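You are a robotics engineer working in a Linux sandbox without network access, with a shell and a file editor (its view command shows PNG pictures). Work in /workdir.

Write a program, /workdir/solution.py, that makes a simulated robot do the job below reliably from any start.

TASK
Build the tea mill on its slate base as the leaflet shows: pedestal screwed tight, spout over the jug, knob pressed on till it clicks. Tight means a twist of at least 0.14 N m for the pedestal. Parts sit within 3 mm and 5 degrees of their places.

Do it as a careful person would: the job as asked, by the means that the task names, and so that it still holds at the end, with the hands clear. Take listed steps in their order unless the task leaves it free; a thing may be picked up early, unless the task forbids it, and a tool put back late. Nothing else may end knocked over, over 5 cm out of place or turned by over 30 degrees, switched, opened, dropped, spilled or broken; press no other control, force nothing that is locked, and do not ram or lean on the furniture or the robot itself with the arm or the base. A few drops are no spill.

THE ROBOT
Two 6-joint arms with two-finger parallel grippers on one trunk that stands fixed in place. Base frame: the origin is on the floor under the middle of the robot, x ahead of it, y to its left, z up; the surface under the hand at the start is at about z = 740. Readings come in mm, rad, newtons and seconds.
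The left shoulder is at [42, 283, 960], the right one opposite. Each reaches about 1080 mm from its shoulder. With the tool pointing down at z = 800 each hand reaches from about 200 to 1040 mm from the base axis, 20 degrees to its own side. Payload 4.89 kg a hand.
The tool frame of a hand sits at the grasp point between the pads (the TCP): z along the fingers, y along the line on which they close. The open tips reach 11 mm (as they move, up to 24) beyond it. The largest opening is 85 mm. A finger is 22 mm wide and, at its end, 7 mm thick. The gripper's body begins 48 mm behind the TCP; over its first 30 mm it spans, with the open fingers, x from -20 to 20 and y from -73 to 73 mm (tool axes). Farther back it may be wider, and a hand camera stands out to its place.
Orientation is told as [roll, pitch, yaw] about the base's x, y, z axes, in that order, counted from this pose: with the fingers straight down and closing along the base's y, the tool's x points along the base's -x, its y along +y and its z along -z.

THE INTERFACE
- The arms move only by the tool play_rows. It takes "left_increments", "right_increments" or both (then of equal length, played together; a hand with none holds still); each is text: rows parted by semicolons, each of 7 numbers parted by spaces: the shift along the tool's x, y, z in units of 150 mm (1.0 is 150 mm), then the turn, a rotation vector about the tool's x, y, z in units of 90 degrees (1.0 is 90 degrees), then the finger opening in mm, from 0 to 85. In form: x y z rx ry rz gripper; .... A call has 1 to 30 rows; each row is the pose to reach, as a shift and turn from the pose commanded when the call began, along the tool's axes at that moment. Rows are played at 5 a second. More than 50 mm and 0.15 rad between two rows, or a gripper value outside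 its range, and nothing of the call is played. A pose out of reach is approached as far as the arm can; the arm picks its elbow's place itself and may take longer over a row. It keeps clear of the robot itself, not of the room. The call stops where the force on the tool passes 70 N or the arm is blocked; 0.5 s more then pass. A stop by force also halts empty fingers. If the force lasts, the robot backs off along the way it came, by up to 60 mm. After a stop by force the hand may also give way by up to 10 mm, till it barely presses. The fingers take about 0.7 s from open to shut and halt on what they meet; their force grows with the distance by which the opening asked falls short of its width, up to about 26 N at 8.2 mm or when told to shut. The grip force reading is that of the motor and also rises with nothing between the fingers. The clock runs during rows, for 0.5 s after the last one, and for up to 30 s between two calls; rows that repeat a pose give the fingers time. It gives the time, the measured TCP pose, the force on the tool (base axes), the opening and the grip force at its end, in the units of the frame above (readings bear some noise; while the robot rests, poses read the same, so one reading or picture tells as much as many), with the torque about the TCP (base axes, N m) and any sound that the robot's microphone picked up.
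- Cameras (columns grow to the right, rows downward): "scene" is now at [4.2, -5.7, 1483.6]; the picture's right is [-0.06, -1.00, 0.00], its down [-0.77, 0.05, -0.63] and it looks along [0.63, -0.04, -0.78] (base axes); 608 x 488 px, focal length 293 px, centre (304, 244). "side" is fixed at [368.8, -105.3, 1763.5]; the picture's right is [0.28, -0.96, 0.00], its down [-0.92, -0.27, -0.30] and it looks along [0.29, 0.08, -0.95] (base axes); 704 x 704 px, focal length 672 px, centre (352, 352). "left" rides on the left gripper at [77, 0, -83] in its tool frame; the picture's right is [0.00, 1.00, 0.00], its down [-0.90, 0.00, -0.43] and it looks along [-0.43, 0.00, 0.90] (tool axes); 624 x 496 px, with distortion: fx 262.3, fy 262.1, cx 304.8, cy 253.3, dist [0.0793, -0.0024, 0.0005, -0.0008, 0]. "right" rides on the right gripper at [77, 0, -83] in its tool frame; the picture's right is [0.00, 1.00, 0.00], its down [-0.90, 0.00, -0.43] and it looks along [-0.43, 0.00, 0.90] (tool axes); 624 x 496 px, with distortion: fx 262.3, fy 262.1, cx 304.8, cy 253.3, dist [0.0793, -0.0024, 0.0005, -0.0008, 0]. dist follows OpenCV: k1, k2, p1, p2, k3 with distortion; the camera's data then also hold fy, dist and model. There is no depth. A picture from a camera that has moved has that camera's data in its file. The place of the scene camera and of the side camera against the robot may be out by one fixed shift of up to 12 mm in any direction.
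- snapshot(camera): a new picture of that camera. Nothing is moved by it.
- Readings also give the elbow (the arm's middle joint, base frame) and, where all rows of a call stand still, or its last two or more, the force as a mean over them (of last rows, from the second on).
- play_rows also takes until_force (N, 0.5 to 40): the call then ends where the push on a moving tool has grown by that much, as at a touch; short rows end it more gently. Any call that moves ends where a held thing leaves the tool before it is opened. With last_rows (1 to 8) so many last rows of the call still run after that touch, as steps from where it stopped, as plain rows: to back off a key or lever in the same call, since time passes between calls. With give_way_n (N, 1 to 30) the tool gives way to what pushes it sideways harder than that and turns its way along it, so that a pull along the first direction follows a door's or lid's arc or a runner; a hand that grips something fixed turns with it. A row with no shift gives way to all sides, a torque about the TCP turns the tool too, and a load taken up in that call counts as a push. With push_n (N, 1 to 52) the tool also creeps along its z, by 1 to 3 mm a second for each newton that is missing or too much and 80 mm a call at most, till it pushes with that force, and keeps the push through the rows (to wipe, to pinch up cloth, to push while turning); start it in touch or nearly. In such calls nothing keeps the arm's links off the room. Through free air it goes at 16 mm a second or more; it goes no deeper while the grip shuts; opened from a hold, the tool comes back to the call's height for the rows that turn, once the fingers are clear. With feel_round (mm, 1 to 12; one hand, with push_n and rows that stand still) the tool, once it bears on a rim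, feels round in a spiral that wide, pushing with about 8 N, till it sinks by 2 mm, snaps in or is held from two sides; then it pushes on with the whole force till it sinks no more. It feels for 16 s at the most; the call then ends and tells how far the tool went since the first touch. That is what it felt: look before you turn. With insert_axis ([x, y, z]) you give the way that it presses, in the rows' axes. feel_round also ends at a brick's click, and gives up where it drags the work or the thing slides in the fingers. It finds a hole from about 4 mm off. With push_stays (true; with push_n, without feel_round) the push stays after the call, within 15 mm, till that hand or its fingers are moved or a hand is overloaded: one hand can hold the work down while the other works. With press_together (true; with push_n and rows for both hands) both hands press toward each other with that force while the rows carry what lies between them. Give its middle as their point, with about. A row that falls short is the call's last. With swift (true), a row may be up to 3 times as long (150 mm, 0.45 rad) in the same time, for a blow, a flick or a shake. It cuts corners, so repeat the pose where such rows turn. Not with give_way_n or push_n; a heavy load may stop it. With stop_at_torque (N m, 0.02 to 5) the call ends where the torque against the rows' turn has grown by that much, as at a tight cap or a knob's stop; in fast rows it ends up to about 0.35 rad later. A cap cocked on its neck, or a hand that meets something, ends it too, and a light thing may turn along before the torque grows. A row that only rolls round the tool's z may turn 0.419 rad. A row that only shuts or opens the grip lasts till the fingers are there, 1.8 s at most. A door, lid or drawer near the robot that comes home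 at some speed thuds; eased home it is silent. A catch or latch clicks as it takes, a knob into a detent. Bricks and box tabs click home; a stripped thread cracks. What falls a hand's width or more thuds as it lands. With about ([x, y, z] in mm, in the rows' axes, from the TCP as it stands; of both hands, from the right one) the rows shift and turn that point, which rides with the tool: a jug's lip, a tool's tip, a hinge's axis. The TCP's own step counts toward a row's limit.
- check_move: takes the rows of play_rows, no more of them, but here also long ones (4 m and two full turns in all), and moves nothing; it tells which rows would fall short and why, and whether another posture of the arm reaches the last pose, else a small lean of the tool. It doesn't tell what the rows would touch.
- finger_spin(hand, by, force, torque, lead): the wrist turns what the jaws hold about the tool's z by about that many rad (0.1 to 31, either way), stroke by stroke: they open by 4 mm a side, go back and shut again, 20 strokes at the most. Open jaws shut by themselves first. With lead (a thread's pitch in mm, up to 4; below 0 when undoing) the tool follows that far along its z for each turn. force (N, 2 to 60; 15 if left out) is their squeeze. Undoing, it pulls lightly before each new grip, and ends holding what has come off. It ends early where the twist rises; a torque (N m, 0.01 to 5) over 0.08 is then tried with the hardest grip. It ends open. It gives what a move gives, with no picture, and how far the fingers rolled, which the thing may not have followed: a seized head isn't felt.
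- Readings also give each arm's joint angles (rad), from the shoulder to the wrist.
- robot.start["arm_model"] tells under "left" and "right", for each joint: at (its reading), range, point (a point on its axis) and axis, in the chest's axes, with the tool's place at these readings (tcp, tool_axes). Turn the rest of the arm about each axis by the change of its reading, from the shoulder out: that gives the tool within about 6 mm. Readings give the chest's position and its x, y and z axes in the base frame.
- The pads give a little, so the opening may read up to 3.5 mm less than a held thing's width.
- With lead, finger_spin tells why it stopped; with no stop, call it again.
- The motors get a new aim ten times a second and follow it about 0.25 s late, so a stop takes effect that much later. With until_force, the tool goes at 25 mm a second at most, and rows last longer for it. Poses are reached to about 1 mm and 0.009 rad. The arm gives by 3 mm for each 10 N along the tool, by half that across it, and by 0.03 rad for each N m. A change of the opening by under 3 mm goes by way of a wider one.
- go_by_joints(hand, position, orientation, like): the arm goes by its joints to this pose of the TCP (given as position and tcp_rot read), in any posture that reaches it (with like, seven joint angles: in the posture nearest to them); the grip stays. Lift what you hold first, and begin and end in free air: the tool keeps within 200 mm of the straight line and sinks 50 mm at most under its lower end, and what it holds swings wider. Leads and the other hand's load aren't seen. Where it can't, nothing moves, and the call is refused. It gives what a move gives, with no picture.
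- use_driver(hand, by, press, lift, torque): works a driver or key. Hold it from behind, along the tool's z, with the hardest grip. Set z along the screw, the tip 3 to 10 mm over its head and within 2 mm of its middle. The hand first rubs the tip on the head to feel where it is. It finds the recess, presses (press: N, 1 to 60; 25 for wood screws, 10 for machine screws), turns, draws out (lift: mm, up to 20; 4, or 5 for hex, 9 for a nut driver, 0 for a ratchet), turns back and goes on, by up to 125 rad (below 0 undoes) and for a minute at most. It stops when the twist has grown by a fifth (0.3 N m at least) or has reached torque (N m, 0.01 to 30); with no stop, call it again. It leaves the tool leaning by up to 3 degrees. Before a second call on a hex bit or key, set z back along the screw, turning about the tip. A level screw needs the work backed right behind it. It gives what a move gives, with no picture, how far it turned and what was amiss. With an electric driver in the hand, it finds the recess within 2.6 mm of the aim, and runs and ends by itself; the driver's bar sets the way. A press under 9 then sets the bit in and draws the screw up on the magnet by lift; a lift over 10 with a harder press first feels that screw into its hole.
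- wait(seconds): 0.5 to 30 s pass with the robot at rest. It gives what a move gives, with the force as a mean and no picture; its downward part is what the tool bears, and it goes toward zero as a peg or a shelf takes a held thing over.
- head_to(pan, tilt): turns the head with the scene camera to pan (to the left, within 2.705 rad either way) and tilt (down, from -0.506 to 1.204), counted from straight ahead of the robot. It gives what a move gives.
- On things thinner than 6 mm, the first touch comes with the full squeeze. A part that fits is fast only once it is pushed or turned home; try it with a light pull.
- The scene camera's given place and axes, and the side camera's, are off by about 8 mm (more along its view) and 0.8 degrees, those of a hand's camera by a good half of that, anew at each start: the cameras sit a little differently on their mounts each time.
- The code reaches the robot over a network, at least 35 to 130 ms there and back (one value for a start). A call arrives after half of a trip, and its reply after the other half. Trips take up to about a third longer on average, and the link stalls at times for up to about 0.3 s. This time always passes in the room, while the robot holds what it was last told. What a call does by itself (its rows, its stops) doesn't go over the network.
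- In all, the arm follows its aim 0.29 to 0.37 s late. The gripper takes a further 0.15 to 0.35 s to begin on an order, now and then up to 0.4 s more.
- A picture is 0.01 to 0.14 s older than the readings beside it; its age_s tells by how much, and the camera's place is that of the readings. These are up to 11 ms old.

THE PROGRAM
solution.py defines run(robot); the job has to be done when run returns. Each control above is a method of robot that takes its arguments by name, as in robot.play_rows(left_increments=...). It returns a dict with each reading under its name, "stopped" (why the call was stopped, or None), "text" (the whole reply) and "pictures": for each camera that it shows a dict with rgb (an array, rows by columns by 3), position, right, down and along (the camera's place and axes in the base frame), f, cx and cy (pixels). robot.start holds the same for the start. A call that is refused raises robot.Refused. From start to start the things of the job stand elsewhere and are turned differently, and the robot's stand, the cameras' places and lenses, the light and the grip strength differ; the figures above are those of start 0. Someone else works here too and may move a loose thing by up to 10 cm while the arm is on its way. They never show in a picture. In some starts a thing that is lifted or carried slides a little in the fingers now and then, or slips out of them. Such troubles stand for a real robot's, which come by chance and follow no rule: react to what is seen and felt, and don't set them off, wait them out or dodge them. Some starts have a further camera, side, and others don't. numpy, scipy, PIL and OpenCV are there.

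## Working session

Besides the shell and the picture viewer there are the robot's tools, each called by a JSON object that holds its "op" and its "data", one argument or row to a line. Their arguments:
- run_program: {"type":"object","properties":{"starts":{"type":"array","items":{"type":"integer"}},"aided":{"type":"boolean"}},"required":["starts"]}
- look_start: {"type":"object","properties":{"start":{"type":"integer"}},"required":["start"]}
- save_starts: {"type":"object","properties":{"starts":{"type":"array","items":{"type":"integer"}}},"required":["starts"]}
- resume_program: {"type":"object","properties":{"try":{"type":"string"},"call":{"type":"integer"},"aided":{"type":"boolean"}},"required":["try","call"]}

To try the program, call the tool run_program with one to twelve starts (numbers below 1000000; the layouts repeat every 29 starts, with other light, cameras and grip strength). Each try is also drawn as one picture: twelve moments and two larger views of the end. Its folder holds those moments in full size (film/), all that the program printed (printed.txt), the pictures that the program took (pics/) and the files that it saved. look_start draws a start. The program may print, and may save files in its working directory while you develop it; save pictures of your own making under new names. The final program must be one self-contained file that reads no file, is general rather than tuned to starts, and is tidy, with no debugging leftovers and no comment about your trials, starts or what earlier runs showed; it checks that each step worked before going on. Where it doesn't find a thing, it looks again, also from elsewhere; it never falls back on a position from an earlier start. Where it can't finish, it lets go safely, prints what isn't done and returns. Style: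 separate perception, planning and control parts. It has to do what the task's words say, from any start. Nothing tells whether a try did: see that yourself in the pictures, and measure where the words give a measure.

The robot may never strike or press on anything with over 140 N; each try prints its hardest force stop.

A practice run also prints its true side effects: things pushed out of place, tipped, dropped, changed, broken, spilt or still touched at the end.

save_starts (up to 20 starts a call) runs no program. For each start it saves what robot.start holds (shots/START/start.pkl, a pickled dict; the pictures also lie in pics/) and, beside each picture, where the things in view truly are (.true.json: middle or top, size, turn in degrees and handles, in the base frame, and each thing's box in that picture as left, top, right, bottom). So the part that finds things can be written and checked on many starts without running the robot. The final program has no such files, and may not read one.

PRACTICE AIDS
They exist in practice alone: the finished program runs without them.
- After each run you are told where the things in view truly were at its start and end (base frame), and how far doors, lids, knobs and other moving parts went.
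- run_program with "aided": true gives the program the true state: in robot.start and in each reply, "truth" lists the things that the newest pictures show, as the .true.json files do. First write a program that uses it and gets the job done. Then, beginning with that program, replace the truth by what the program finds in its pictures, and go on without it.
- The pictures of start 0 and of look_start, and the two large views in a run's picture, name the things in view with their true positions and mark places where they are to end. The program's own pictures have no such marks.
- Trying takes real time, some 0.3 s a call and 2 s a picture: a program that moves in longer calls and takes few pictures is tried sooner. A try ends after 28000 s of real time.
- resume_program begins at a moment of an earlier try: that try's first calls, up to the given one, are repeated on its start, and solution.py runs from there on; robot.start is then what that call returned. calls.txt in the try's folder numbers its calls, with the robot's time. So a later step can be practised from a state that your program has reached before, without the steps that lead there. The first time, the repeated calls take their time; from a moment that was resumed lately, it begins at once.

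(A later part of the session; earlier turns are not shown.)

```bash
cd /workdir; python3 -c "
import json,pickle,numpy as np
names=['slate base','pedestal','spout dish','serving jug','sipping cup','blue seal ring','valve core','brewing pot','steel strainer','brewing pot lid','wooden knob','mill parts board','mill ware board','tea mill leaflet']
for s in range(29):
    d=json.load(open(f'shots/{s}/pics/000_scene.true.json'))['things']
    st=pickle.load(open(f'shots/{s}/start.pkl','rb'))
    print('---',s, st['left_position'],st['left_tcp_rot'],st['right_position'],st['right_tcp_rot'],st['chest position'],st['head pan, tilt'], list(st['pictures']), st['pictures']['scene']['position'],st['pictures']['scene']['f'])
    print('   '+'; '.join(f\"{t['name'].split()[-1] if 'board' not in t['name'] else t['name'][5:]} {[int(x) for x in t['centre']]} {int(t['yaw'])}\"+(f\" tilt{t['tilt']}\" if t['tilt'] else '') for t in d))
"
python3 -c "
import cv2, scipy, numpy, PIL; print(cv2.__version__, scipy.__version__, numpy.__version__, PIL.__version__)
import importlib
for m in ['torch','sklearn','matplotlib','skimage','numba','mujoco']:
    try: importlib.import_module(m); print(m,'yes')
    except Exception as e: print(m,'no')
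"; which gcc g++ cc
```

```text
--- 0 [550.3, 222.0, 1031.7] [0.0, 0.0, 0.002] [648.5, -330.4, 1074.5] [0.0, 0.0, 0.0] [-0.0, -0.2, 959.9] [-0.063, 0.888] ['scene', 'right', 'left', 'side'] [   4.2   -5.7 1483.6] 293.4
   base [585, -30, 756] -90; dish [534, -283, 763] -4; ring [789, 223, 744] 165; core [694, -16, 753] 131; pot [676, 245, 777] 140; strainer [671, 338, 763] -105; lid [788, 314, 751] -179; jug [525, -409, 768] 1; cup [697, -246, 766] 170; cup [808, -328, 758] -99; pedestal [437, -74, 772] 149; knob [723, -110, 750] 10; parts board [585, 272, 750] -95; ware board [620, -291, 744] -98; leaflet [890, -62, 873] -89
--- 1 [540.6, 148.1, 1073.4] [0.0, 0.0, 0.0] [634.3, -378.2, 983.9] [0.0, 0.0, 0.0] [0.0, -0.0, 960.1] [-0.187, 0.927] ['scene', 'right', 'left', 'side'] [  -0.   -16.2 1480. ] 299.8
   base [535, -180, 756] -90; dish [752, -549, 755] -150; ring [361, 10, 744] -11; core [675, -88, 753] 84; pot [792, 185, 769] 89; strainer [364, -199, 755] -50; lid [553, 218, 751] 171; jug [348, -305, 768] 150; cup [520, -403, 766] 103; cup [678, -209, 758] -92; pedestal [470, 134, 780] 90; knob [608, -561, 750] -105; ware board [580, -430, 744] -90; parts board [584, 65, 750] -90; leaflet [828, -83, 873] -90
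--- 2 [595.9, 338.3, 984.0] [0.0, 0.0, 0.0] [606.5, -64.0, 1038.6] [0.0, 0.0, 0.0] [-0.0, -0.0, 959.9] [0.08, 0.899] ['scene', 'right', 'left', 'side'] [   3.3    7.2 1482.6] 312.6
   base [598, 92, 756] -179; dish [504, -167, 762] -78 tilt20; ring [380, 388, 744] -7; core [784, 385, 753] -78; pot [630, 270, 777] -90; strainer [710, 270, 763] -90; lid [633, 430, 756] 21 tilt14; jug [816, -269, 768] -61; cup [728, -231, 766] 86; cup [604, -344, 758] 30; pedestal [491, 285, 776] 59 tilt13; knob [504, -53, 750] -131; parts board [630, 320, 750] -90; ware board [630, -180, 744] -90; leaflet [892, 79, 873] -83
--- 3 [563.8, 233.8, 1089.1] [0.0, 0.0, 0.002] [570.5, -326.1, 998.7] [0.0, 0.0, 0.0] [-0.1, -0.0, 960.0] [-0.089, 0.974] ['scene', 'right', 'left', 'side'] [  -2.4   -7.4 1476.1] 282.3
   base [535, -80, 756] -90; dish [329, -328, 755] -58; ring [694, 199, 752] 79; core [422, -33, 753] 72; pot [345, 195, 769] -109; strainer [595, 134, 763] 3; lid [553, 284, 755] 6 tilt13; jug [662, -197, 768] -89; cup [736, -396, 758] 101; cup [606, -287, 766] -176; pedestal [518, 193, 780] 64; knob [360, -181, 750] 76; ware board [541, -344, 744] -89; parts board [580, 170, 750] -90; leaflet [861, -37, 873] -89
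--- 4 [501.2, 341.4, 1028.7] [0.0, 0.0, 0.0] [646.8, -176.9, 1049.1] [0.0, 0.0, 0.0] [-0.0, -0.0, 960.1] [0.028, 0.894] ['scene', 'right', 'left', 'side'] [   4.     2.5 1483.1] 240.5
   base [601, -24, 756] 1; dish [415, -197, 755] -167; ring [502, 304, 744] -143; core [646, 378, 753] 164; pot [583, 104, 769] -103; strainer [775, 217, 763] 7; lid [604, 320, 759] 80; jug [692, -279, 776] -141; cup [648, -180, 766] 91; cup [869, -226, 758] -94; pedestal [756, 114, 772] -135; knob [845, -317, 750] 102; ware board [658, -257, 744] -88; parts board [680, 270, 750] -90
--- 5 [595.5, 334.4, 1081.7] [0.0, 0.0, 0.0] [549.7, -110.1, 1074.0] [0.0, 0.0, 0.0] [0.2, 0.1, 960.0] [0.0, 0.876] ['scene', 'right', 'left', 'side'] [ 5.1000e+00 -1.0000e-01  1.4845e+03] 249.8
   base [585, 70, 756] -90; dish [497, -187, 761] 161 tilt16; ring [432, 163, 744] 148; core [747, 351, 761] 164; pot [515, 391, 777] -109; strainer [728, 110, 755] 2; lid [821, 349, 751] 144; jug [813, -225, 768] -80; cup [526, -343, 758] -153; cup [662, -212, 766] 58; pedestal [711, 208, 772] -22; knob [427, 54, 750] 34; parts board [630, 341, 750] -96; ware board [630, -180, 744] -90; leaflet [889, 49, 873] -93
--- 6 [651.4, 411.9, 1060.0] [0.0, 0.0, 0.0] [607.2, -167.3, 1062.7] [0.0, 0.0, 0.0] [-0.0, -0.1, 960.1] [0.017, 0.942] ['scene', 'right', 'left', 'side'] [3.0000e-01 1.5000e+00 1.4787e+03] 286.0
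   base [535, 70, 756] -90; dish [681, -297, 759] -173 tilt13; ring [382, 259, 744] 126; core [410, 324, 753] 179; pot [591, 446, 769] 94; strainer [779, 391, 755] -175; lid [592, 289, 759] 139; jug [371, -117, 768] -148; cup [551, -143, 766] -114; cup [492, -346, 758] 155; pedestal [476, 306, 780] 162; knob [431, 25, 750] 156; ware board [580, -180, 744] -90; parts board [580, 320, 750] -90; leaflet [872, 88, 873] -91
--- 7 [550.6, 526.9, 1056.9] [0.0, 0.0, 0.0] [555.2, -75.8, 1065.8] [0.0, 0.0, 0.0] [0.1, -0.1, 960.0] [0.084, 0.941] ['scene', 'right', 'left', 'side'] [2.0000e-01 7.3000e+00 1.4789e+03] 297.3
   base [506, 96, 756] -168; dish [602, -96, 763] 168; ring [353, 404, 744] 16; core [411, 378, 753] 66; pot [558, 329, 777] 103; strainer [647, 381, 763] -165; lid [551, 448, 751] -51; jug [587, -305, 766] -179 tilt89; cup [721, -336, 758] -128; cup [496, -143, 766] 15; pedestal [770, 386, 772] 121; knob [336, -181, 750] 65; ware board [580, -151, 744] -85; parts board [580, 320, 750] -90; leaflet [860, 17, 873] -86
--- 8 [568.8, 239.7, 989.0] [0.0, 0.0, 0.0] [542.2, -142.1, 1014.4] [0.0, 0.0, 0.0] [-0.2, 0.3, 959.9] [0.002, 0.885] ['scene', 'right', 'left', 'side'] [4.6000e+00 1.0000e-01 1.4838e+03] 262.2
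   base [585, -30, 756] -90; dish [541, -382, 763] -30; ring [415, 168, 744] 171; core [547, 180, 761] 30; pot [702, 380, 769] -30; strainer [717, 255, 763] 104; lid [821, 295, 751] -20; jug [754, -418, 768] 173; cup [717, -46, 758] 112; cup [560, -260, 766] -144; pedestal [735, 66, 772] -147; knob [468, -42, 750] 141; parts board [630, 220, 750] -90; ware board [633, -296, 744] -85; leaflet [905, -47, 873] -97
--- 9 [681.8, 405.1, 1086.1] [0.0, 0.0, -0.002] [550.0, -108.2, 1037.4] [0.0, 0.0, 0.0] [0.0, 0.0, 960.1] [0.188, 0.915] ['scene', 'right', 'left', 'side'] [9.0000e-01 1.6600e+01 1.4811e+03] 242.4
   base [484, 76, 756] -33; dish [437, -128, 755] 6; ring [850, 298, 744] 61; core [666, 127, 753] 68; pot [424, 369, 769] -32; strainer [534, 502, 755] -17; lid [646, 266, 759] 75; jug [630, -118, 776] 139; cup [726, -11, 758] 42; cup [645, -234, 766] -79; pedestal [729, 316, 780] 150; knob [643, -321, 750] 26; ware board [630, -180, 744] -90; parts board [630, 320, 750] -90; leaflet [891, -18, 873] -89
--- 10 [617.8, 160.4, 985.2] [0.0, 0.0, 0.0] [605.7, -354.3, 1007.2] [0.0, 0.0, 0.0] [-0.2, -0.0, 960.1] [-0.152, 0.885] ['scene', 'right', 'left', 'side'] [   3.5  -13.7 1483.7] 250.6
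   base [635, -80, 756] -90; dish [608, -482, 755] -72; ring [418, 140, 744] -5; core [742, 50, 753] -173; pot [908, 179, 769] 78; strainer [686, 156, 763] 167; lid [523, 338, 751] 147; jug [793, -116, 768] 14; cup [732, -250, 766] -178; cup [830, -462, 758] -42; pedestal [591, 90, 780] -92; knob [471, -291, 750] -85; parts board [680, 170, 750] -90; ware board [680, -330, 744] -90
--- 11 [609.9, 292.1, 1020.4] [0.0, -0.001, 0.0] [535.3, -167.2, 1074.3] [0.0, 0.0, 0.0] [0.0, -0.1, 960.0] [0.051, 0.991] ['scene', 'right', 'left', 'side'] [  -3.6    4.2 1474.6] 275.0
   base [406, -1, 756] 10; dish [485, -199, 763] -91; ring [549, 312, 752] 171; core [582, 75, 753] -32; pot [381, 241, 769] 96; strainer [453, 432, 755] 108; lid [687, 343, 759] -132; jug [570, -378, 766] -174 tilt89; cup [574, -191, 766] -72; cup [684, -302, 766] -137; pedestal [581, 411, 772] -64; knob [379, -180, 750] -100; parts board [580, 270, 750] -90; ware board [583, -220, 744] -86; leaflet [868, -13, 873] -89
--- 12 [567.6, 384.0, 1028.5] [0.0, 0.0, 0.0] [600.9, -195.2, 1053.7] [0.0, 0.0, 0.0] [-0.1, 0.1, 960.0] [-0.021, 0.955] ['scene', 'right', 'left', 'side'] [-7.0000e-01 -1.8000e+00  1.4775e+03] 241.6
   base [535, 20, 756] -90; dish [493, -217, 763] -93; ring [428, 391, 744] -7; core [415, 258, 753] -66; pot [673, 107, 769] 11; strainer [664, 205, 763] 8; lid [577, 433, 751] -11; jug [546, -341, 772] -97 tilt16; cup [684, -61, 758] 3; cup [604, -256, 766] 19; pedestal [360, 18, 772] -79; knob [732, -232, 750] 150; parts board [580, 270, 750] -90; ware board [580, -230, 744] -90; leaflet [849, 24, 873] -85
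--- 13 [587.4, 335.0, 987.9] [0.0, 0.0, 0.0] [543.4, -137.1, 1031.4] [0.0, 0.0, 0.0] [0.0, 0.1, 960.1] [-0.072, 0.923] ['scene', 'right', 'left', 'side'] [   1.5   -6.2 1480.3] 299.0
   base [510, -12, 756] -167; dish [440, -301, 761] -80 tilt14; ring [418, 162, 744] 167; core [472, 310, 753] 81; pot [611, 169, 777] -8; strainer [560, 318, 763] 114; lid [762, 314, 758] -133 tilt23; jug [715, -112, 768] 110; cup [652, -239, 766] -1; cup [721, -365, 762] 106 tilt81; pedestal [706, 109, 772] -177; knob [513, -198, 758] 11; parts board [632, 237, 750] -93; ware board [574, -308, 744] -105; leaflet [888, -93, 873] -89
--- 14 [605.1, 402.0, 1006.2] [0.0, 0.0, 0.0] [551.5, -99.0, 1089.6] [0.002, 0.0, 0.0] [-0.0, -0.1, 960.1] [0.152, 0.859] ['scene', 'right', 'left', 'side'] [   5.4   13.9 1486.3] 289.4
   base [512, 61, 756] -2; dish [506, -189, 764] -20 tilt18; ring [737, 277, 752] -91; core [602, 322, 761] -32; pot [532, 235, 777] 81; strainer [702, 410, 763] 112; lid [388, 301, 751] 23; jug [657, -227, 776] -97; cup [629, -44, 761] 1 tilt81; cup [743, -310, 761] -148 tilt81; pedestal [703, 18, 772] -81; knob [680, 93, 750] -160; parts board [630, 320, 750] -90; ware board [627, -172, 744] -92; leaflet [888, 39, 873] -95
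--- 15 [626.1, 413.8, 1009.4] [0.0, 0.0, 0.0] [596.6, -145.4, 1088.2] [0.0, 0.0, 0.0] [-0.0, -0.2, 960.0] [0.058, 0.925] ['scene', 'right', 'left', 'side'] [   1.5    5.  1480.2] 259.2
   base [535, 70, 756] -90; dish [588, -129, 763] -90; ring [639, 350, 752] 28; core [488, 443, 753] 93; pot [464, 374, 777] -23; strainer [759, 440, 755] 30; lid [687, 171, 751] 3; jug [385, -132, 768] -82; cup [397, -237, 758] -179; cup [719, -325, 758] 157; pedestal [638, 275, 780] -107; knob [667, -225, 758] 164; parts board [580, 320, 750] -90; ware board [580, -180, 744] -90; leaflet [845, 84, 873] -93
--- 16 [550.4, 106.3, 989.8] [0.0, 0.0, 0.0] [650.1, -381.0, 987.9] [0.0, 0.0, 0.0] [0.0, 0.1, 960.0] [0.061, 0.955] ['scene', 'right', 'left', 'side'] [-8.0000e-01  5.2000e+00  1.4775e+03] 281.1
   base [515, -54, 756] -178; dish [370, -268, 755] 128; ring [525, 304, 752] -84; core [710, 42, 753] -27; pot [521, 394, 769] 131; strainer [433, 98, 755] 97; lid [696, -93, 751] -83; jug [484, -220, 768] 79; cup [802, -418, 758] -166; cup [607, -292, 766] 138; pedestal [724, 97, 772] -172; knob [684, -390, 750] -10; ware board [628, -251, 744] -94; parts board [630, 220, 750] -90; leaflet [880, -85, 873] -91
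--- 17 [644.8, 334.9, 1028.0] [0.0, 0.0, 0.0] [570.5, -321.4, 1043.9] [0.0, 0.0, 0.0] [-0.1, -0.2, 960.0] [-0.03, 0.953] ['scene', 'right', 'left', 'side'] [-5.0000e-01 -2.5000e+00  1.4778e+03] 229.4
   base [447, -10, 756] 162; dish [445, -257, 760] -104 tilt17; ring [543, 246, 752] -173; core [415, 153, 753] 9; pot [653, 275, 777] -122; strainer [685, -35, 755] 176; lid [411, 273, 751] -75; jug [770, -342, 768] -112; cup [649, -196, 766] -147; cup [704, -446, 758] 75; pedestal [388, 365, 772] -18; knob [560, -155, 750] 68; ware board [580, -280, 744] -90; parts board [580, 220, 750] -90
--- 18 [501.0, 339.9, 1048.3] [0.0, 0.0, 0.0] [548.0, -117.7, 1072.1] [0.0, 0.0, 0.0] [0.0, -0.2, 960.1] [0.098, 1.025] ['scene', 'right', 'left', 'side'] [  -6.6    7.7 1471.9] 313.4
   base [535, 70, 756] -90; dish [457, -157, 763] -35 tilt17; ring [397, 146, 744] 170; core [435, 419, 753] 139; pot [664, 97, 769] -48; strainer [515, 363, 763] 72; lid [710, 368, 756] 40 tilt17; jug [512, -332, 767] -179 tilt89; cup [650, -327, 758] 173; cup [751, -242, 758] 23; pedestal [667, 208, 776] 156 tilt15; knob [649, -165, 758] -101; parts board [580, 320, 750] -90; ware board [580, -180, 744] -90; leaflet [845, 79, 873] -87
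--- 19 [571.7, 329.8, 1027.7] [0.0, 0.0, 0.0] [524.4, -198.0, 1028.1] [0.0, 0.0, 0.0] [-0.0, 0.2, 960.0] [0.038, 0.908] ['scene', 'right', 'left', 'side'] [   2.9    3.4 1481.8] 255.5
   base [565, -9, 756] 166; dish [471, -186, 763] 161; ring [537, 394, 744] 91; core [462, 326, 753] 174; pot [622, 184, 777] 30; strainer [772, 312, 755] 111; lid [500, 251, 759] -92; jug [399, -312, 766] -89 tilt89; cup [766, -259, 758] -29; cup [577, -395, 758] 45; pedestal [477, 175, 780] -152; knob [723, -427, 750] 110; ware board [580, -280, 744] -90; parts board [580, 220, 750] -90; leaflet [830, 8, 873] -88
--- 20 [516.6, 440.9, 1042.0] [0.0, 0.0, 0.0] [604.5, -154.7, 1067.4] [0.0, 0.0, 0.0] [0.2, 0.0, 960.0] [0.103, 0.96] ['scene', 'right', 'left', 'side'] [-1.4000e+00  8.7000e+00  1.4772e+03] 232.7
   base [544, 50, 756] 25; dish [307, -125, 755] -24; ring [280, 285, 744] 134; core [445, 429, 753] -41; pot [786, 428, 769] -5; strainer [659, 324, 763] -169; lid [515, 461, 751] 110; jug [501, -291, 772] -156 tilt16; cup [760, -186, 758] 86; cup [705, -320, 758] 167; pedestal [506, 285, 780] -161; knob [648, -183, 758] 122; ware board [580, -180, 744] -90; parts board [583, 297, 750] -93; leaflet [823, 118, 873] -89
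--- 21 [521.5, 205.6, 1056.3] [0.0, 0.0, 0.0] [664.9, -240.4, 1065.9] [0.0, 0.0, 0.0] [0.1, 0.0, 960.2] [0.063, 0.939] ['scene', 'right', 'left', 'side'] [4.000e-01 5.400e+00 1.479e+03] 249.4
   base [529, -32, 756] -91; dish [481, -357, 763] 179; ring [515, 318, 751] 10 tilt22; core [633, 172, 761] 2; pot [412, 334, 769] -59; strainer [337, 227, 755] 61; lid [599, 403, 751] 55; jug [674, -230, 776] -71; cup [652, -82, 758] -92; cup [647, -427, 758] 69; pedestal [759, 319, 772] -38; knob [309, -60, 750] 169; parts board [580, 220, 750] -90; ware board [581, -282, 744] -87; leaflet [851, -89, 873] -95
--- 22 [602.7, 453.4, 1081.8] [0.0, 0.0, 0.0] [556.8, -66.3, 1033.9] [0.0, 0.0, 0.0] [0.1, -0.0, 960.1] [0.117, 0.949] ['scene', 'right', 'left', 'side'] [-8.0000e-01  1.0100e+01  1.4782e+03] 312.6
   base [495, 17, 756] -2; dish [372, -170, 755] -140; ring [368, 278, 744] 145; core [566, 461, 753] -65; pot [367, 157, 769] -155; strainer [503, 216, 761] -132 tilt18; lid [403, 476, 751] 79; jug [616, -293, 772] 75 tilt15; cup [475, -339, 758] 156; cup [773, -214, 758] 148; pedestal [716, 423, 776] 134 tilt14; knob [653, -360, 750] -52; ware board [580, -180, 744] -90; parts board [580, 320, 750] -90; leaflet [836, 74, 873] -89
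--- 23 [603.6, 315.5, 1079.5] [0.0, 0.0, 0.0] [722.6, -281.1, 986.6] [0.0, 0.0, 0.0] [-0.1, 0.1, 959.9] [0.038, 0.876] ['scene', 'right', 'left', 'side'] [   5.1    3.6 1484.5] 265.1
   base [616, 17, 756] 0; dish [538, -229, 758] -153 tilt14; ring [482, 431, 744] 81; core [592, 273, 761] -40; pot [716, 405, 769] 15; strainer [427, 299, 755] 58; lid [764, 277, 759] -90; jug [868, -356, 768] -163; cup [705, -96, 761] 175 tilt81; cup [663, -384, 758] 114; pedestal [856, 298, 772] -80; knob [793, -236, 758] 107; ware board [680, -230, 744] -90; parts board [680, 270, 750] -90; leaflet [947, -59, 873] -84
--- 24 [638.1, 365.5, 1045.4] [0.0, 0.0, 0.0] [676.0, -198.9, 1014.0] [0.0, 0.0, 0.0] [0.3, 0.0, 959.9] [0.024, 0.953] ['scene', 'right', 'left', 'side'] [-5.0000e-01  2.2000e+00  1.4777e+03] 265.8
   base [535, 20, 756] -90; dish [531, -272, 763] 102; ring [659, 243, 752] 75; core [632, 373, 753] -165; pot [435, 288, 773] 81 tilt9; strainer [706, -36, 755] 160; lid [404, 196, 751] 101; jug [373, 41, 768] 62; cup [637, -218, 766] -156; cup [657, -325, 766] 39; pedestal [650, 157, 776] -175 tilt13; knob [685, 103, 750] -27; ware board [586, -238, 744] -90; parts board [580, 270, 750] -90; leaflet [864, 97, 873] -88
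--- 25 [532.1, 176.1, 1056.1] [0.0, 0.0, 0.0] [598.4, -232.4, 985.1] [0.0, 0.0, 0.0] [-0.2, -0.2, 959.9] [-0.099, 0.948] ['scene', 'right', 'left', 'side'] [-5.0000e-01 -8.6000e+00  1.4782e+03] 312.8
   base [482, -42, 756] 157; dish [425, -254, 755] -90; ring [611, 214, 752] -10; core [692, 59, 753] 164; pot [353, 172, 769] 116; strainer [717, -62, 755] -8; lid [760, 310, 756] -116 tilt17; jug [752, -419, 768] -136; cup [667, -246, 766] -5; cup [664, -325, 766] 135; pedestal [452, 145, 772] -49; knob [578, -453, 750] 121; ware board [630, -280, 744] -90; parts board [630, 220, 750] -90; leaflet [872, 23, 873] -92
--- 26 [559.8, 297.4, 1004.0] [0.0, 0.0, 0.0] [510.9, -230.6, 1047.4] [0.0, 0.0, 0.0] [0.0, 0.1, 959.9] [-0.019, 0.995] ['scene', 'right', 'left', 'side'] [  -3.9   -1.6 1474.2] 233.0
   base [372, 20, 756] -10; dish [446, -303, 763] -125; ring [531, 340, 752] 157; core [561, 278, 761] -12; pot [701, 424, 769] 45; strainer [665, 301, 763] -126; lid [632, 90, 751] -179; jug [718, -405, 768] -159; cup [637, -26, 758] 120; cup [606, -286, 766] 74; pedestal [449, 204, 777] -50 tilt17; knob [773, -224, 750] -91; parts board [571, 296, 750] -83; ware board [510, -268, 744] -107; leaflet [824, 102, 873] -91
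--- 27 [610.2, 251.3, 1045.4] [0.0, 0.0, 0.0] [623.7, -248.1, 1086.4] [0.0, 0.0, 0.0] [0.1, -0.1, 959.9] [-0.031, 0.901] ['scene', 'right', 'left', 'side'] [   3.4   -2.9 1482.4] 261.7
   base [522, 23, 756] 178; dish [580, -285, 763] -2; ring [731, 139, 752] 0; core [817, 218, 753] -8; pot [411, 194, 769] -151; strainer [540, 375, 755] -105; lid [875, 301, 751] 161; jug [677, -206, 776] -87; cup [656, -119, 758] -51; cup [604, -411, 762] -179 tilt81; pedestal [505, -145, 772] -101; knob [744, -428, 750] -103; parts board [680, 220, 750] -90; ware board [680, -280, 744] -90
--- 28 [537.9, 158.4, 1020.0] [0.0, 0.0, 0.002] [657.4, -307.0, 1016.6] [0.0, 0.0, 0.0] [0.1, 0.2, 960.0] [-0.075, 0.908] ['scene', 'right', 'left', 'side'] [   2.7   -6.7 1481.8] 264.8
   base [569, -31, 756] -89; dish [445, -356, 755] 59; ring [595, 304, 752] 45; core [717, -38, 753] -53; pot [413, 146, 769] 37; strainer [757, 44, 755] -113; lid [736, 246, 759] -163; jug [647, -385, 776] 51; cup [591, -273, 766] -120; cup [787, -268, 758] -179; pedestal [753, -127, 772] 69; knob [390, -139, 750] 73; ware board [620, -310, 744] -91; parts board [627, 222, 750] -96; leaflet [922, -12, 873] -90
4.12.0 1.16.1 2.3.5 12.3.0
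torch no
sklearn no
matplotlib no
skimage no
numba no
mujoco yeswhich: no gcc in (/usr/local/sbin:/usr/local/bin:/usr/sbin:/usr/bin:/sbin:/bin)
which: no g++ in (/usr/local/sbin:/usr/local/bin:/usr/sbin:/usr/bin:/sbin:/bin)
which: no cc in (/usr/local/sbin:/usr/local/bin:/usr/sbin:/usr/bin:/sbin:/bin)
```

```bash
cd /workdir; mkdir -p tmp; python3 -c "
import cv2, numpy as np
ims=[cv2.imread(f'shots/{s}/pics/000_scene.png') for s in range(1,10)]
print([i.shape for i in ims])
rows=[np.hstack([cv2.resize(i,(608,488)) for i in ims[k*3:k*3+3]]) for k in range(3)]
cv2.imwrite('tmp/a.png',np.vstack(rows))
im=cv2.imread('shots/0/pics/000_side.png')[80:340,270:600]
cv2.imwrite('tmp/b.png',cv2.resize(im,None,fx=4,fy=4,interpolation=cv2.INTER_CUBIC))
"
```

```text
[(488, 608, 3), (488, 608, 3), (488, 608, 3), (488, 608, 3), (488, 608, 3), (488, 608, 3), (488, 608, 3), (488, 608, 3), (488, 608, 3)]
```

View /workdir/tmp/a.png

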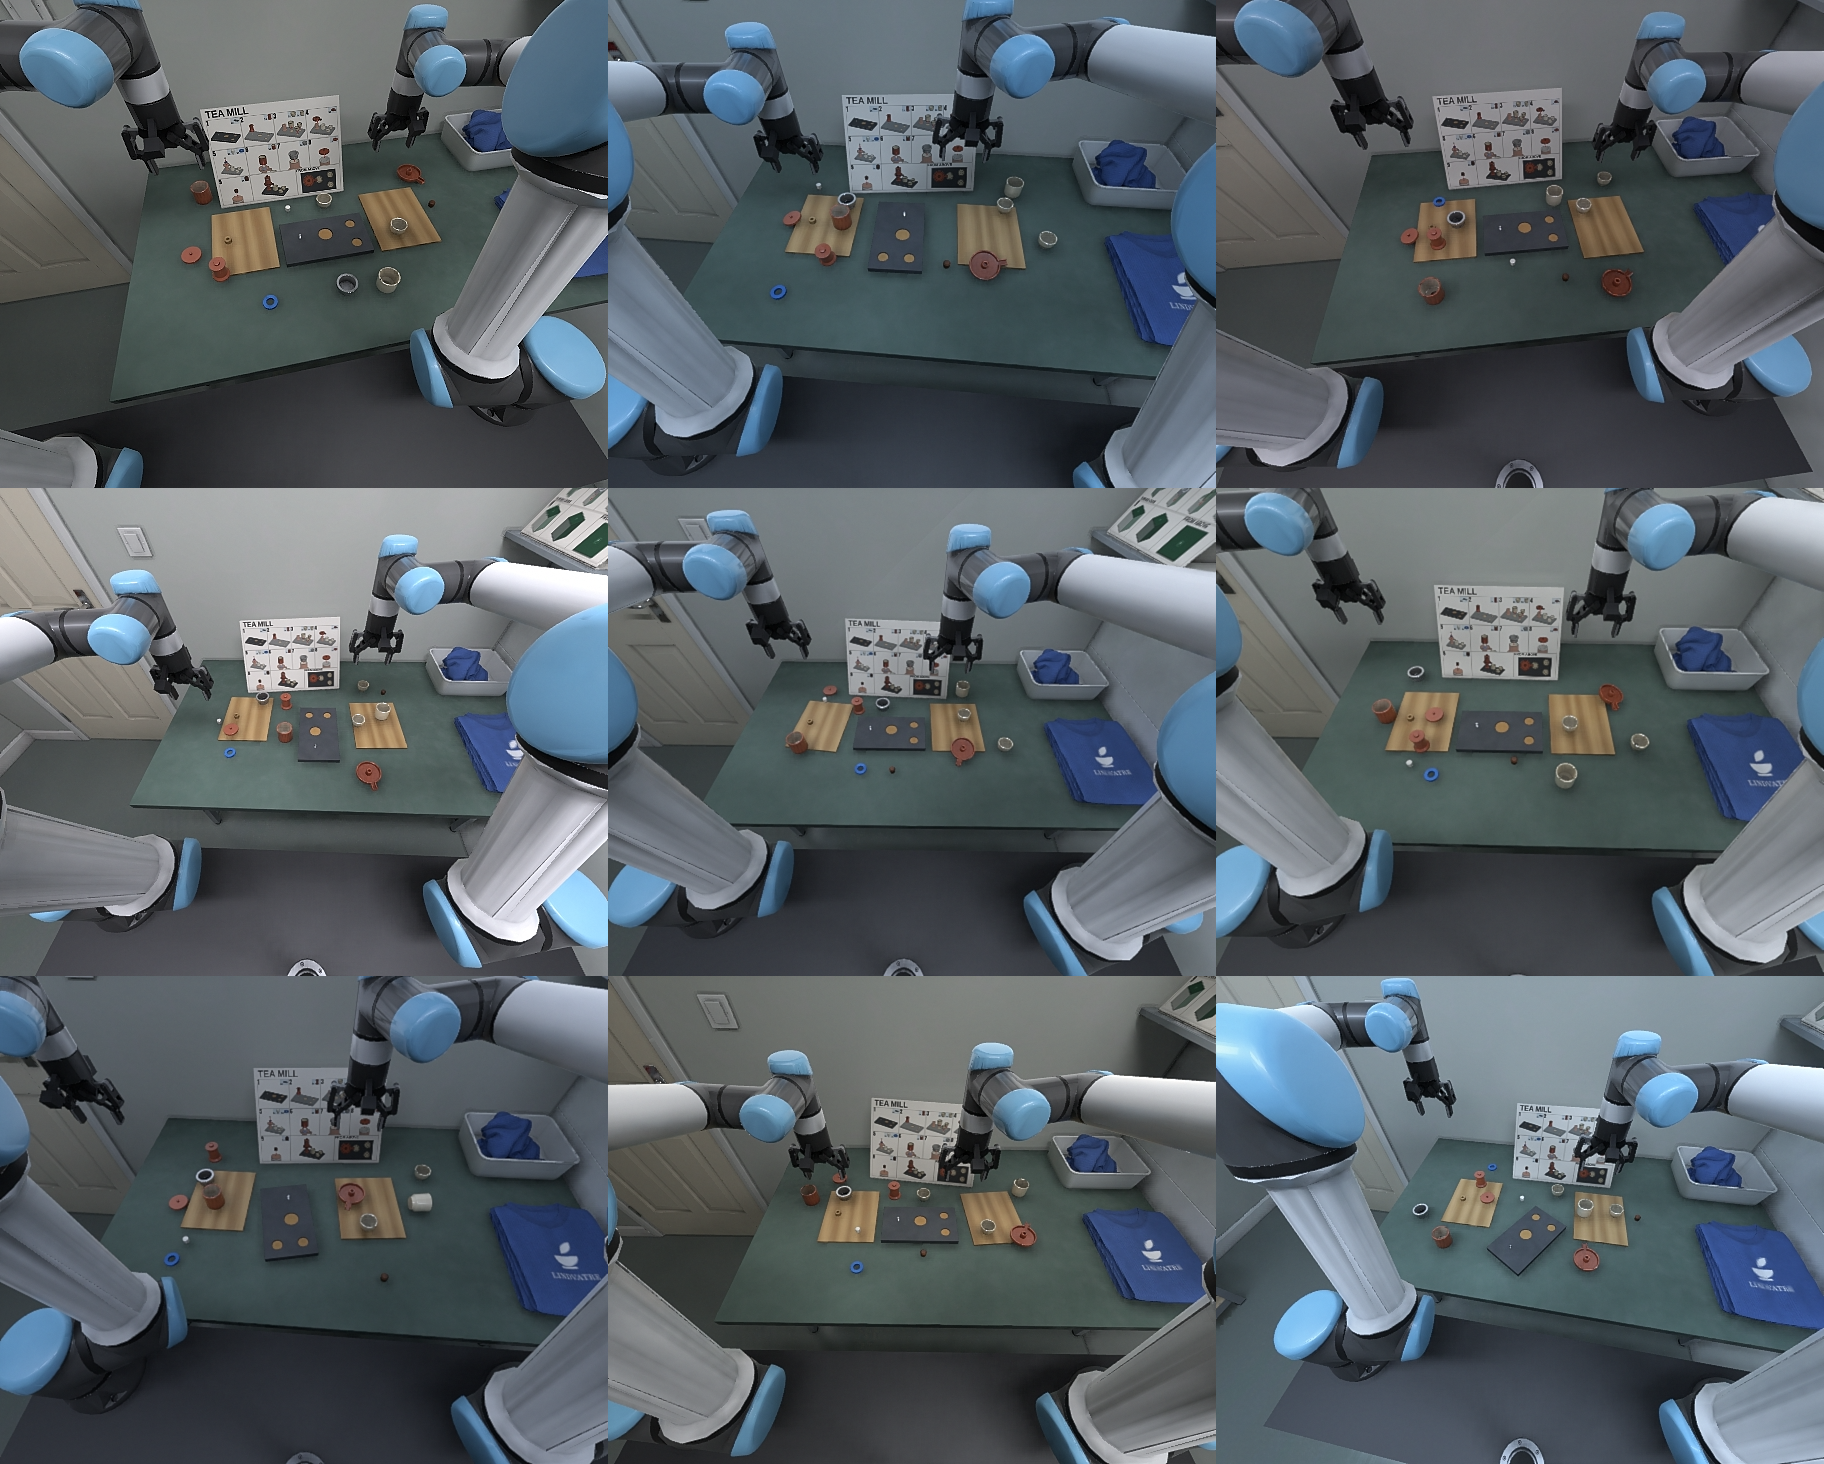

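View /workdir/tmp/b.png

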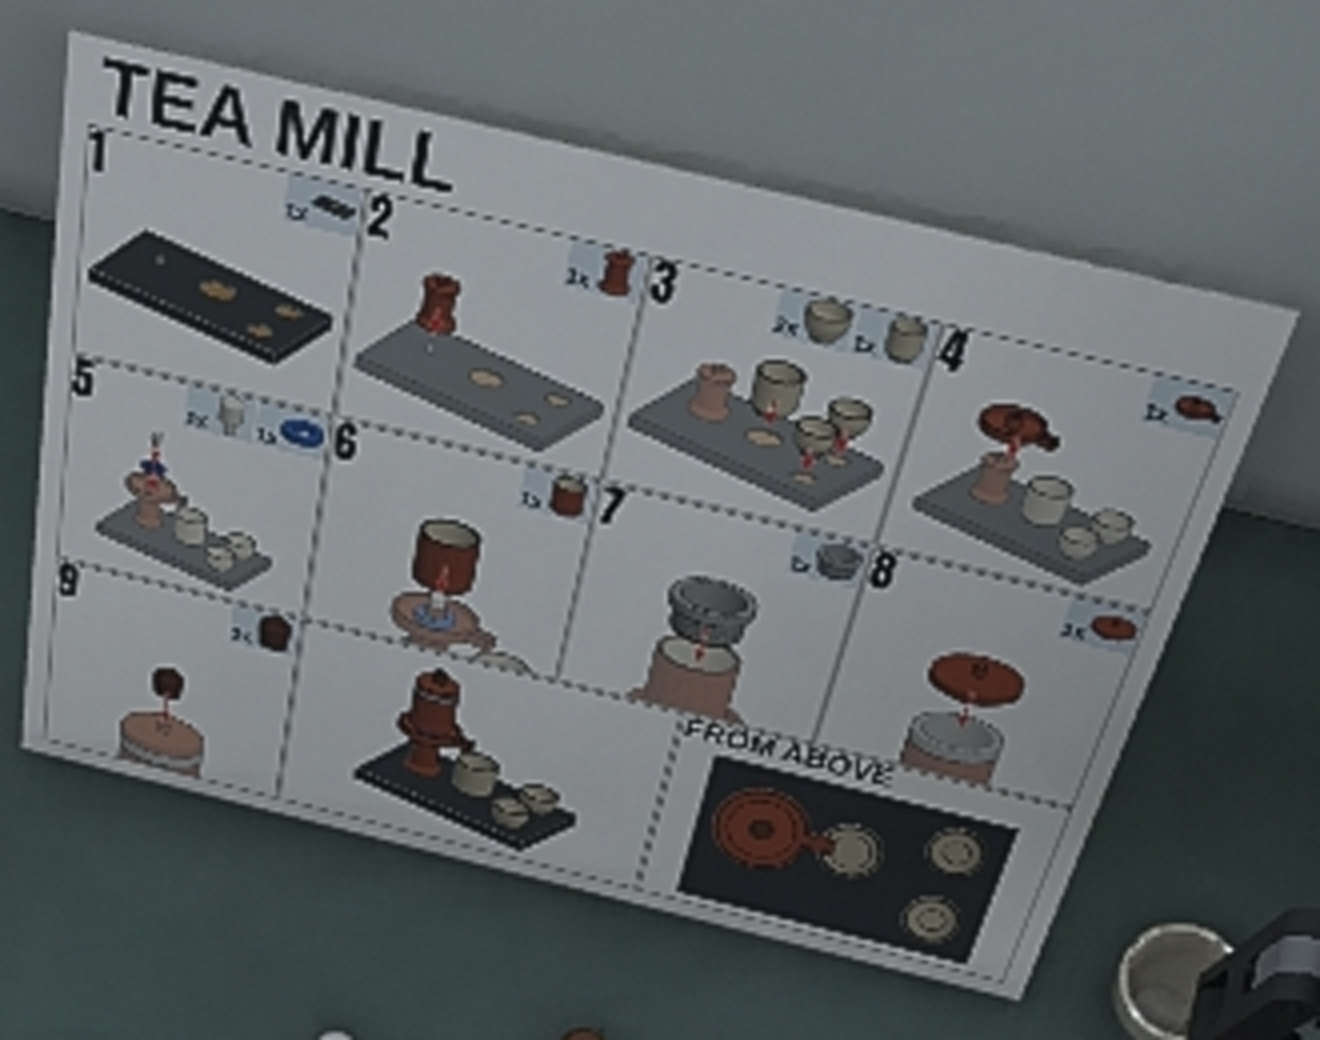

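```bash
cd /workdir; mkdir -p dev; cat > dev/lib0.py <<'EOF'
import numpy as np, cv2, json, pickle, time
from scipy.spatial.transform import Rotation as Rot
R0=np.diag([-1.,1,-1])
def rot_from(rpy): return Rot.from_euler('xyz',rpy).as_matrix()@R0
def rpy_from(R): return Rot.from_matrix(R@R0).as_euler('xyz')
def down(yaw,pitch=0,roll=0): return rot_from([roll,pitch,yaw])
class Arm:
    def __init__(s,robot,hand):
        s.r=robot; s.h=hand; s.last=robot.start; s.sync(); s.g=float(robot.start[hand+'_finger_gap'])
    def meas(s):
        return np.array(s.last[s.h+'_position'],float), rot_from(s.last[s.h+'_tcp_rot'])
    def sync(s): s.p,s.R=s.meas()
    def rows(s,poses):
        out=[]
        for p,R,g in poses:
            d=s.R.T@(np.array(p)-s.p)/150; w=Rot.from_matrix(s.R.T@R).as_rotvec()/(np.pi/2)
            out.append(' '.join('%.5f'%v for v in [*d,*w])+' %.2f'%g)
        return '; '.join(out)
    def play(s,poses,**kw):
        s.last=s.r.play_rows(**{s.h+'_increments':s.rows(poses)},**kw)
        s.g=poses[-1][2]
        if s.last['stopped'] or 'push_n' in kw or 'give_way_n' in kw: s.sync()
        else: s.p,s.R=np.array(poses[-1][0],float),poses[-1][1]
        return s.last
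    def move(s,p=None,R=None,g=None,step=45,astep=.14,hold=0,**kw):
        p=s.p if p is None else np.array(p,float); R=s.R if R is None else R; g=s.g if g is None else g
        w=Rot.from_matrix(s.R.T@R).as_rotvec()
        n=int(max(1,np.ceil(np.linalg.norm(p-s.p)/step),np.ceil(np.linalg.norm(w)/astep)))
        P=[(s.p+(p-s.p)*k/n, s.R@Rot.from_rotvec(w*k/n).as_matrix(),g) for k in range(1,n+1)]
        P+=[P[-1]]*hold
        while P:
            r=s.play(P[:20 if len(P)>20 and np.linalg.norm(w)>2.5 else 30],**kw); P=P[20 if len(P)>20 and np.linalg.norm(w)>2.5 else 30:]
            if r['stopped']: print('STOP',s.h,r['stopped']); break
        return r
    def grip(s,g,n=4): return s.play([(s.p,s.R,g)]*n)
    def snap(s):
        r=s.r.snapshot(camera=s.h); s.snapr=r; return r['pictures'][s.h]
    def err(s):
        p,R=s.meas(); return np.round(p-s.p,2), np.round(Rot.from_matrix(R@s.R.T).as_rotvec(),4)
CAM=np.array([77.,0,-83]); CAMZ=np.array([-.43,0,.903])
def view_pose(target,dist,R,up=0.):
    "tcp position that puts target on the camera axis (up: rad toward the picture's top)"
    a=np.arcsin(.43)-up
    d=np.array([-np.sin(a),0,np.cos(a)])
    return np.array(target)-R@(CAM+d*dist)
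def truth(r,name): return [t for t in r['truth'] if t['name']==name]
EOF
cat > dev/e1.py <<'EOF'
def run(robot):
    print(robot.start.keys()); print(robot.start['truth'])
    L=Arm(robot,'left'); Rr=Arm(robot,'right')
    r=L.move([550,330,1050]); print(r['text']); print(r.keys(), r['pictures'].keys(), L.err())
    R=down(0,-0.55)
    for y in (-200,-100,0,80):
        for s in (0.2,0.47,0.75):
            t=np.array([800+135*s,y,740+265*s])
            p=view_pose(t,175,R,up=0.1)
            r=Rr.move(p,R); print(p,Rr.err()); Rr.snap()
    print(Rr.snapr['text'])
EOF
cat dev/lib0.py dev/e1.py > solution.py
```

```text
(no output)
```

{"op": "run_program", "data": {
  "starts": [0],
  "aided": true
}}

```text
start 0: the program ran to its end; ended at 19 s after 25 calls; force stops 0; side effects: none; picture: runs/003_start0/film.png
truly, at the start (base frame, mm): slate base middle [585.0, -30.0, 756.0], turned -90.0 degrees; spout dish middle [534.0, -283.0, 763.0], turned -4.0 degrees; blue seal ring middle [789.0, 223.0, 744.0], turned 165.0 degrees; valve core middle [694.0, -16.0, 753.0], turned 131.0 degrees; brewing pot middle [676.0, 245.0, 777.0], turned 140.0 degrees; steel strainer middle [671.0, 338.0, 763.0], turned -105.0 degrees; brewing pot lid middle [788.0, 314.0, 751.0], turned -179.0 degrees; serving jug middle [525.0, -409.0, 768.0], turned 1.0 degrees; sipping cup middle [697.0, -246.0, 766.0], turned 170.0 degrees; sipping cup middle [808.0, -328.0, 758.0], turned -99.0 degrees; pedestal middle [437.0, -74.0, 772.0], turned 149.0 degrees; wooden knob middle [723.0, -110.0, 750.0], turned 10.0 degrees; mill parts board middle [585.0, 272.0, 750.0], turned -95.0 degrees; mill ware board middle [620.0, -291.0, 744.0], turned -98.0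 degrees; tea mill leaflet middle [890.0, -62.0, 873.0], turned -89.0 degrees
truly, at the end (base frame, mm): slate base middle [585.0, -30.0, 756.0], turned -90.0 degrees; spout dish middle [534.0, -283.0, 763.0], turned -4.0 degrees; blue seal ring middle [789.0, 223.0, 744.0], turned 165.0 degrees; valve core middle [694.0, -16.0, 753.0], turned 131.0 degrees; brewing pot middle [676.0, 245.0, 777.0], turned 140.0 degrees; steel strainer middle [671.0, 338.0, 763.0], turned -105.0 degrees; brewing pot lid middle [788.0, 314.0, 751.0], turned -179.0 degrees; serving jug middle [525.0, -409.0, 768.0], turned 1.0 degrees; sipping cup middle [697.0, -246.0, 766.0], turned 170.0 degrees; sipping cup middle [808.0, -328.0, 758.0], turned -99.0 degrees; pedestal middle [437.0, -74.0, 772.0], turned 149.0 degrees; wooden knob middle [723.0, -110.0, 750.0], turned 10.0 degrees; tea mill leaflet middle [890.0, -62.0, 873.0], turned -89.0 degrees; mill parts board middle [585.0, 272.0, 750.0], turned -95.0 degrees
.0]
left_finger_gap: 85.0
left_gripper_force: 0.0
left_joint angles: [-0.091, -0.003, 0.0, 1.815, 1.812, 1.569, -0.091]
left_elbow: [57.0, 413.7, 1384.3]
right_position: [648.5, -330.5, 1074.4]
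right_tcp_rot: [0.0, 0.0, 0.002]
right_wrist_force: [-0.5, 0.1, -0.6]
right_moment: [0.01, 0.0, -0.02]
right_finger_gap: 85.0
right_gripper_force: 0.1
right_joint angles: [-0.077, 0.22, 0.0, 1.501, 1.721, 1.571, -0.077]
right_elbow: [151.7, -417.3, 1374.7]
left joints allow a turn about the tool's z of: [2.967, -3.142]
chest position: [-0.0, -0.2, 959.9]
chest axes: [[1.0, 0.0001, 0.0], [-0.0001, 1.0, 0.0], [0.0, 0.0, 1.0]]
head pan, tilt: [-0.063, 0.888]
dict_keys(['stopped', 'text', 'clock', 'left_position', 'left_tcp_rot', 'left_wrist_force', 'left_moment', 'left_finger_gap', 'left_gripper_force', 'left_joint angles', 'left_elbow', 'right_position', 'right_tcp_rot', 'right_wrist_force', 'right_moment', 'right_finger_gap', 'right_gripper_force', 'right_joint angles', 'right_elbow', "left joints allow a turn about the tool's z of", 'chest position', 'chest axes', 'head pan, tilt', 'truth', 'pictures']) dict_keys([]) (array([-0.7, -0.1, -0.3]), array([-0.002, -0.   , -0.   ]))
[ 799.54638013 -200.          872.02241459] (array([ 0.55, -0.3 ,  0.88]), array([-0.0017,  0.    , -0.004 ]))
[ 835.99638013 -200.          943.57241459] (array([ 0.7 , -0.5 ,  0.03]), array([ 0.   ,  0.   , -0.003]))
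[ 873.79638013 -200.         1017.77241459] (array([ 1.9 ,  0.6 , -0.27]), array([ 0.   ,  0.002, -0.003]))
[ 799.54638013 -100.          872.02241459] (array([-0.35,  0.  , -0.42]), array([-0.0017, -0.003 , -0.005 ]))
[ 835.99638013 -100.          943.57241459] (array([ 0.6 ,  0.4 , -0.07]), array([-0.0017,  0.002 , -0.005 ]))
[ 873.79638013 -100.         1017.77241459] (array([ 0.3 , -0.9 ,  0.63]), array([ 0.   ,  0.002, -0.004]))
[799.54638013   0.         872.02241459] (array([-0.35, -1.5 , -1.32]), array([-0.0017, -0.003 , -0.005 ]))
[835.99638013   0.         943.57241459] (array([-0.3 , -1.6 ,  0.53]), array([ 0.   ,  0.   , -0.003]))
[ 873.79638013    0.         1017.77241459] (array([-0.9 , -1.9 ,  0.33]), array([-0.0017,  0.    , -0.002 ]))
[799.54638013  80.         872.02241459] (array([-2.35, -0.6 ,  0.08]), array([-0.0017, -0.003 , -0.005 ]))
[835.99638013  80.         943.57241459] (array([ 1.3 , -1.2 , -0.57]), array([-0.0017,  0.002 , -0.003 ]))
[ 873.79638013   80.         1017.77241459] (array([ 0.8 , -1.5 ,  0.73]), array([-0.0017,  0.002 , -0.005 ]))
taken
```

```bash
cd /workdir; ls -R runs/003_start0 | head -70; head -c 1500 runs/003_start0/calls.txt; tail -5 runs/003_start0/printed.txt
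```

```text
runs/003_start0:
calls.txt
film
film.png
pics
printed.txt
solution.py

runs/003_start0/film:
00_0s.png
01_0s.png
02_6s.png
03_6s.png
04_6s.png
05_12s.png
06_12s.png
07_18s.png
08_18s.png
09_18s.png
10_19s.png
11_19s.png

runs/003_start0/pics:
000_left.json
000_left.png
000_right.json
000_right.png
000_scene.json
000_scene.png
000_side.json
000_side.png
003_right.json
003_right.png
005_right.json
005_right.png
008_right.json
008_right.png
010_right.json
010_right.png
012_right.json
012_right.png
014_right.json
014_right.png
017_right.json
017_right.png
019_right.json
019_right.png
021_right.json
021_right.png
023_right.json
023_right.png
026_right.json
026_right.png
028_right.json
028_right.png
1 1.5 s play_rows
2 3.6 s play_rows
3 3.7 s snapshot
4 4.8 s play_rows
5 4.9 s snapshot
6 6.0 s play_rows
7 6.2 s snapshot
8 7.8 s play_rows
9 8.0 s snapshot
10 9.1 s play_rows
11 9.2 s snapshot
12 10.3 s play_rows
13 10.4 s snapshot
14 12.1 s play_rows
15 12.2 s snapshot
16 13.3 s play_rows
17 13.4 s snapshot
18 14.6 s play_rows
19 14.7 s snapshot
20 16.3 s play_rows
21 16.4 s snapshot
22 17.5 s play_rows
23 17.6 s snapshot
24 18.7 s play_rows
25 18.8 s snapshot
[ 873.79638013    0.         1017.77241459] (array([-0.9 , -1.9 ,  0.33]), array([-0.0017,  0.    , -0.002 ]))
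[799.54638013  80.         872.02241459] (array([-2.35, -0.6 ,  0.08]), array([-0.0017, -0.003 , -0.005 ]))
[835.99638013  80.         943.57241459] (array([ 1.3 , -1.2 , -0.57]), array([-0.0017,  0.002 , -0.003 ]))
[ 873.79638013   80.         1017.77241459] (array([ 0.8 , -1.5 ,  0.73]), array([-0.0017,  0.002 , -0.005 ]))
taken
```

```bash
cd /workdir; cat > dev/mont.py <<'EOF'
import sys,cv2,numpy as np,glob
def mont(ims,out,cols=3,scale=1,labels=None):
    ims=[cv2.resize(i,None,fx=scale,fy=scale,interpolation=cv2.INTER_CUBIC if scale>1 else cv2.INTER_AREA) if scale!=1 else i.copy() for i in ims]
    h=max(i.shape[0] for i in ims); w=max(i.shape[1] for i in ims)
    rows=(len(ims)+cols-1)//cols
    M=np.zeros((rows*h,cols*w,3),np.uint8)
    for k,i in enumerate(ims):
        if i.ndim==2: i=cv2.cvtColor(i,cv2.COLOR_GRAY2BGR)
        y,x=k//cols*h,k%cols*w
        M[y:y+i.shape[0],x:x+i.shape[1]]=i
        if labels: cv2.putText(M,str(labels[k]),(x+3,y+14),0,.45,(0,255,255),1)
    cv2.imwrite(out,M)
if __name__=='__main__':
    out,cols,scale=sys.argv[1],int(sys.argv[2]),float(sys.argv[3])
    fs=sys.argv[4:]
    mont([cv2.imread(f) for f in fs],out,cols,scale,[f.split('/')[-1] for f in fs])
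EOF
cat > dev/leaf.py <<'EOF'
import cv2,numpy as np,json,glob,sys
sys.path.insert(0,'dev'); from mont import mont
fs=sorted(glob.glob('runs/003_start0/pics/0*_right.png'))[1:]
ims=[cv2.imread(f)[::-1,::-1][150:] for f in fs]
mont([ims[i] for i in (11,8,5,10,7,4,9,6,3)],'tmp/a.png',3,1)
EOF
python3 dev/leaf.py
```

```text
(no output)
```

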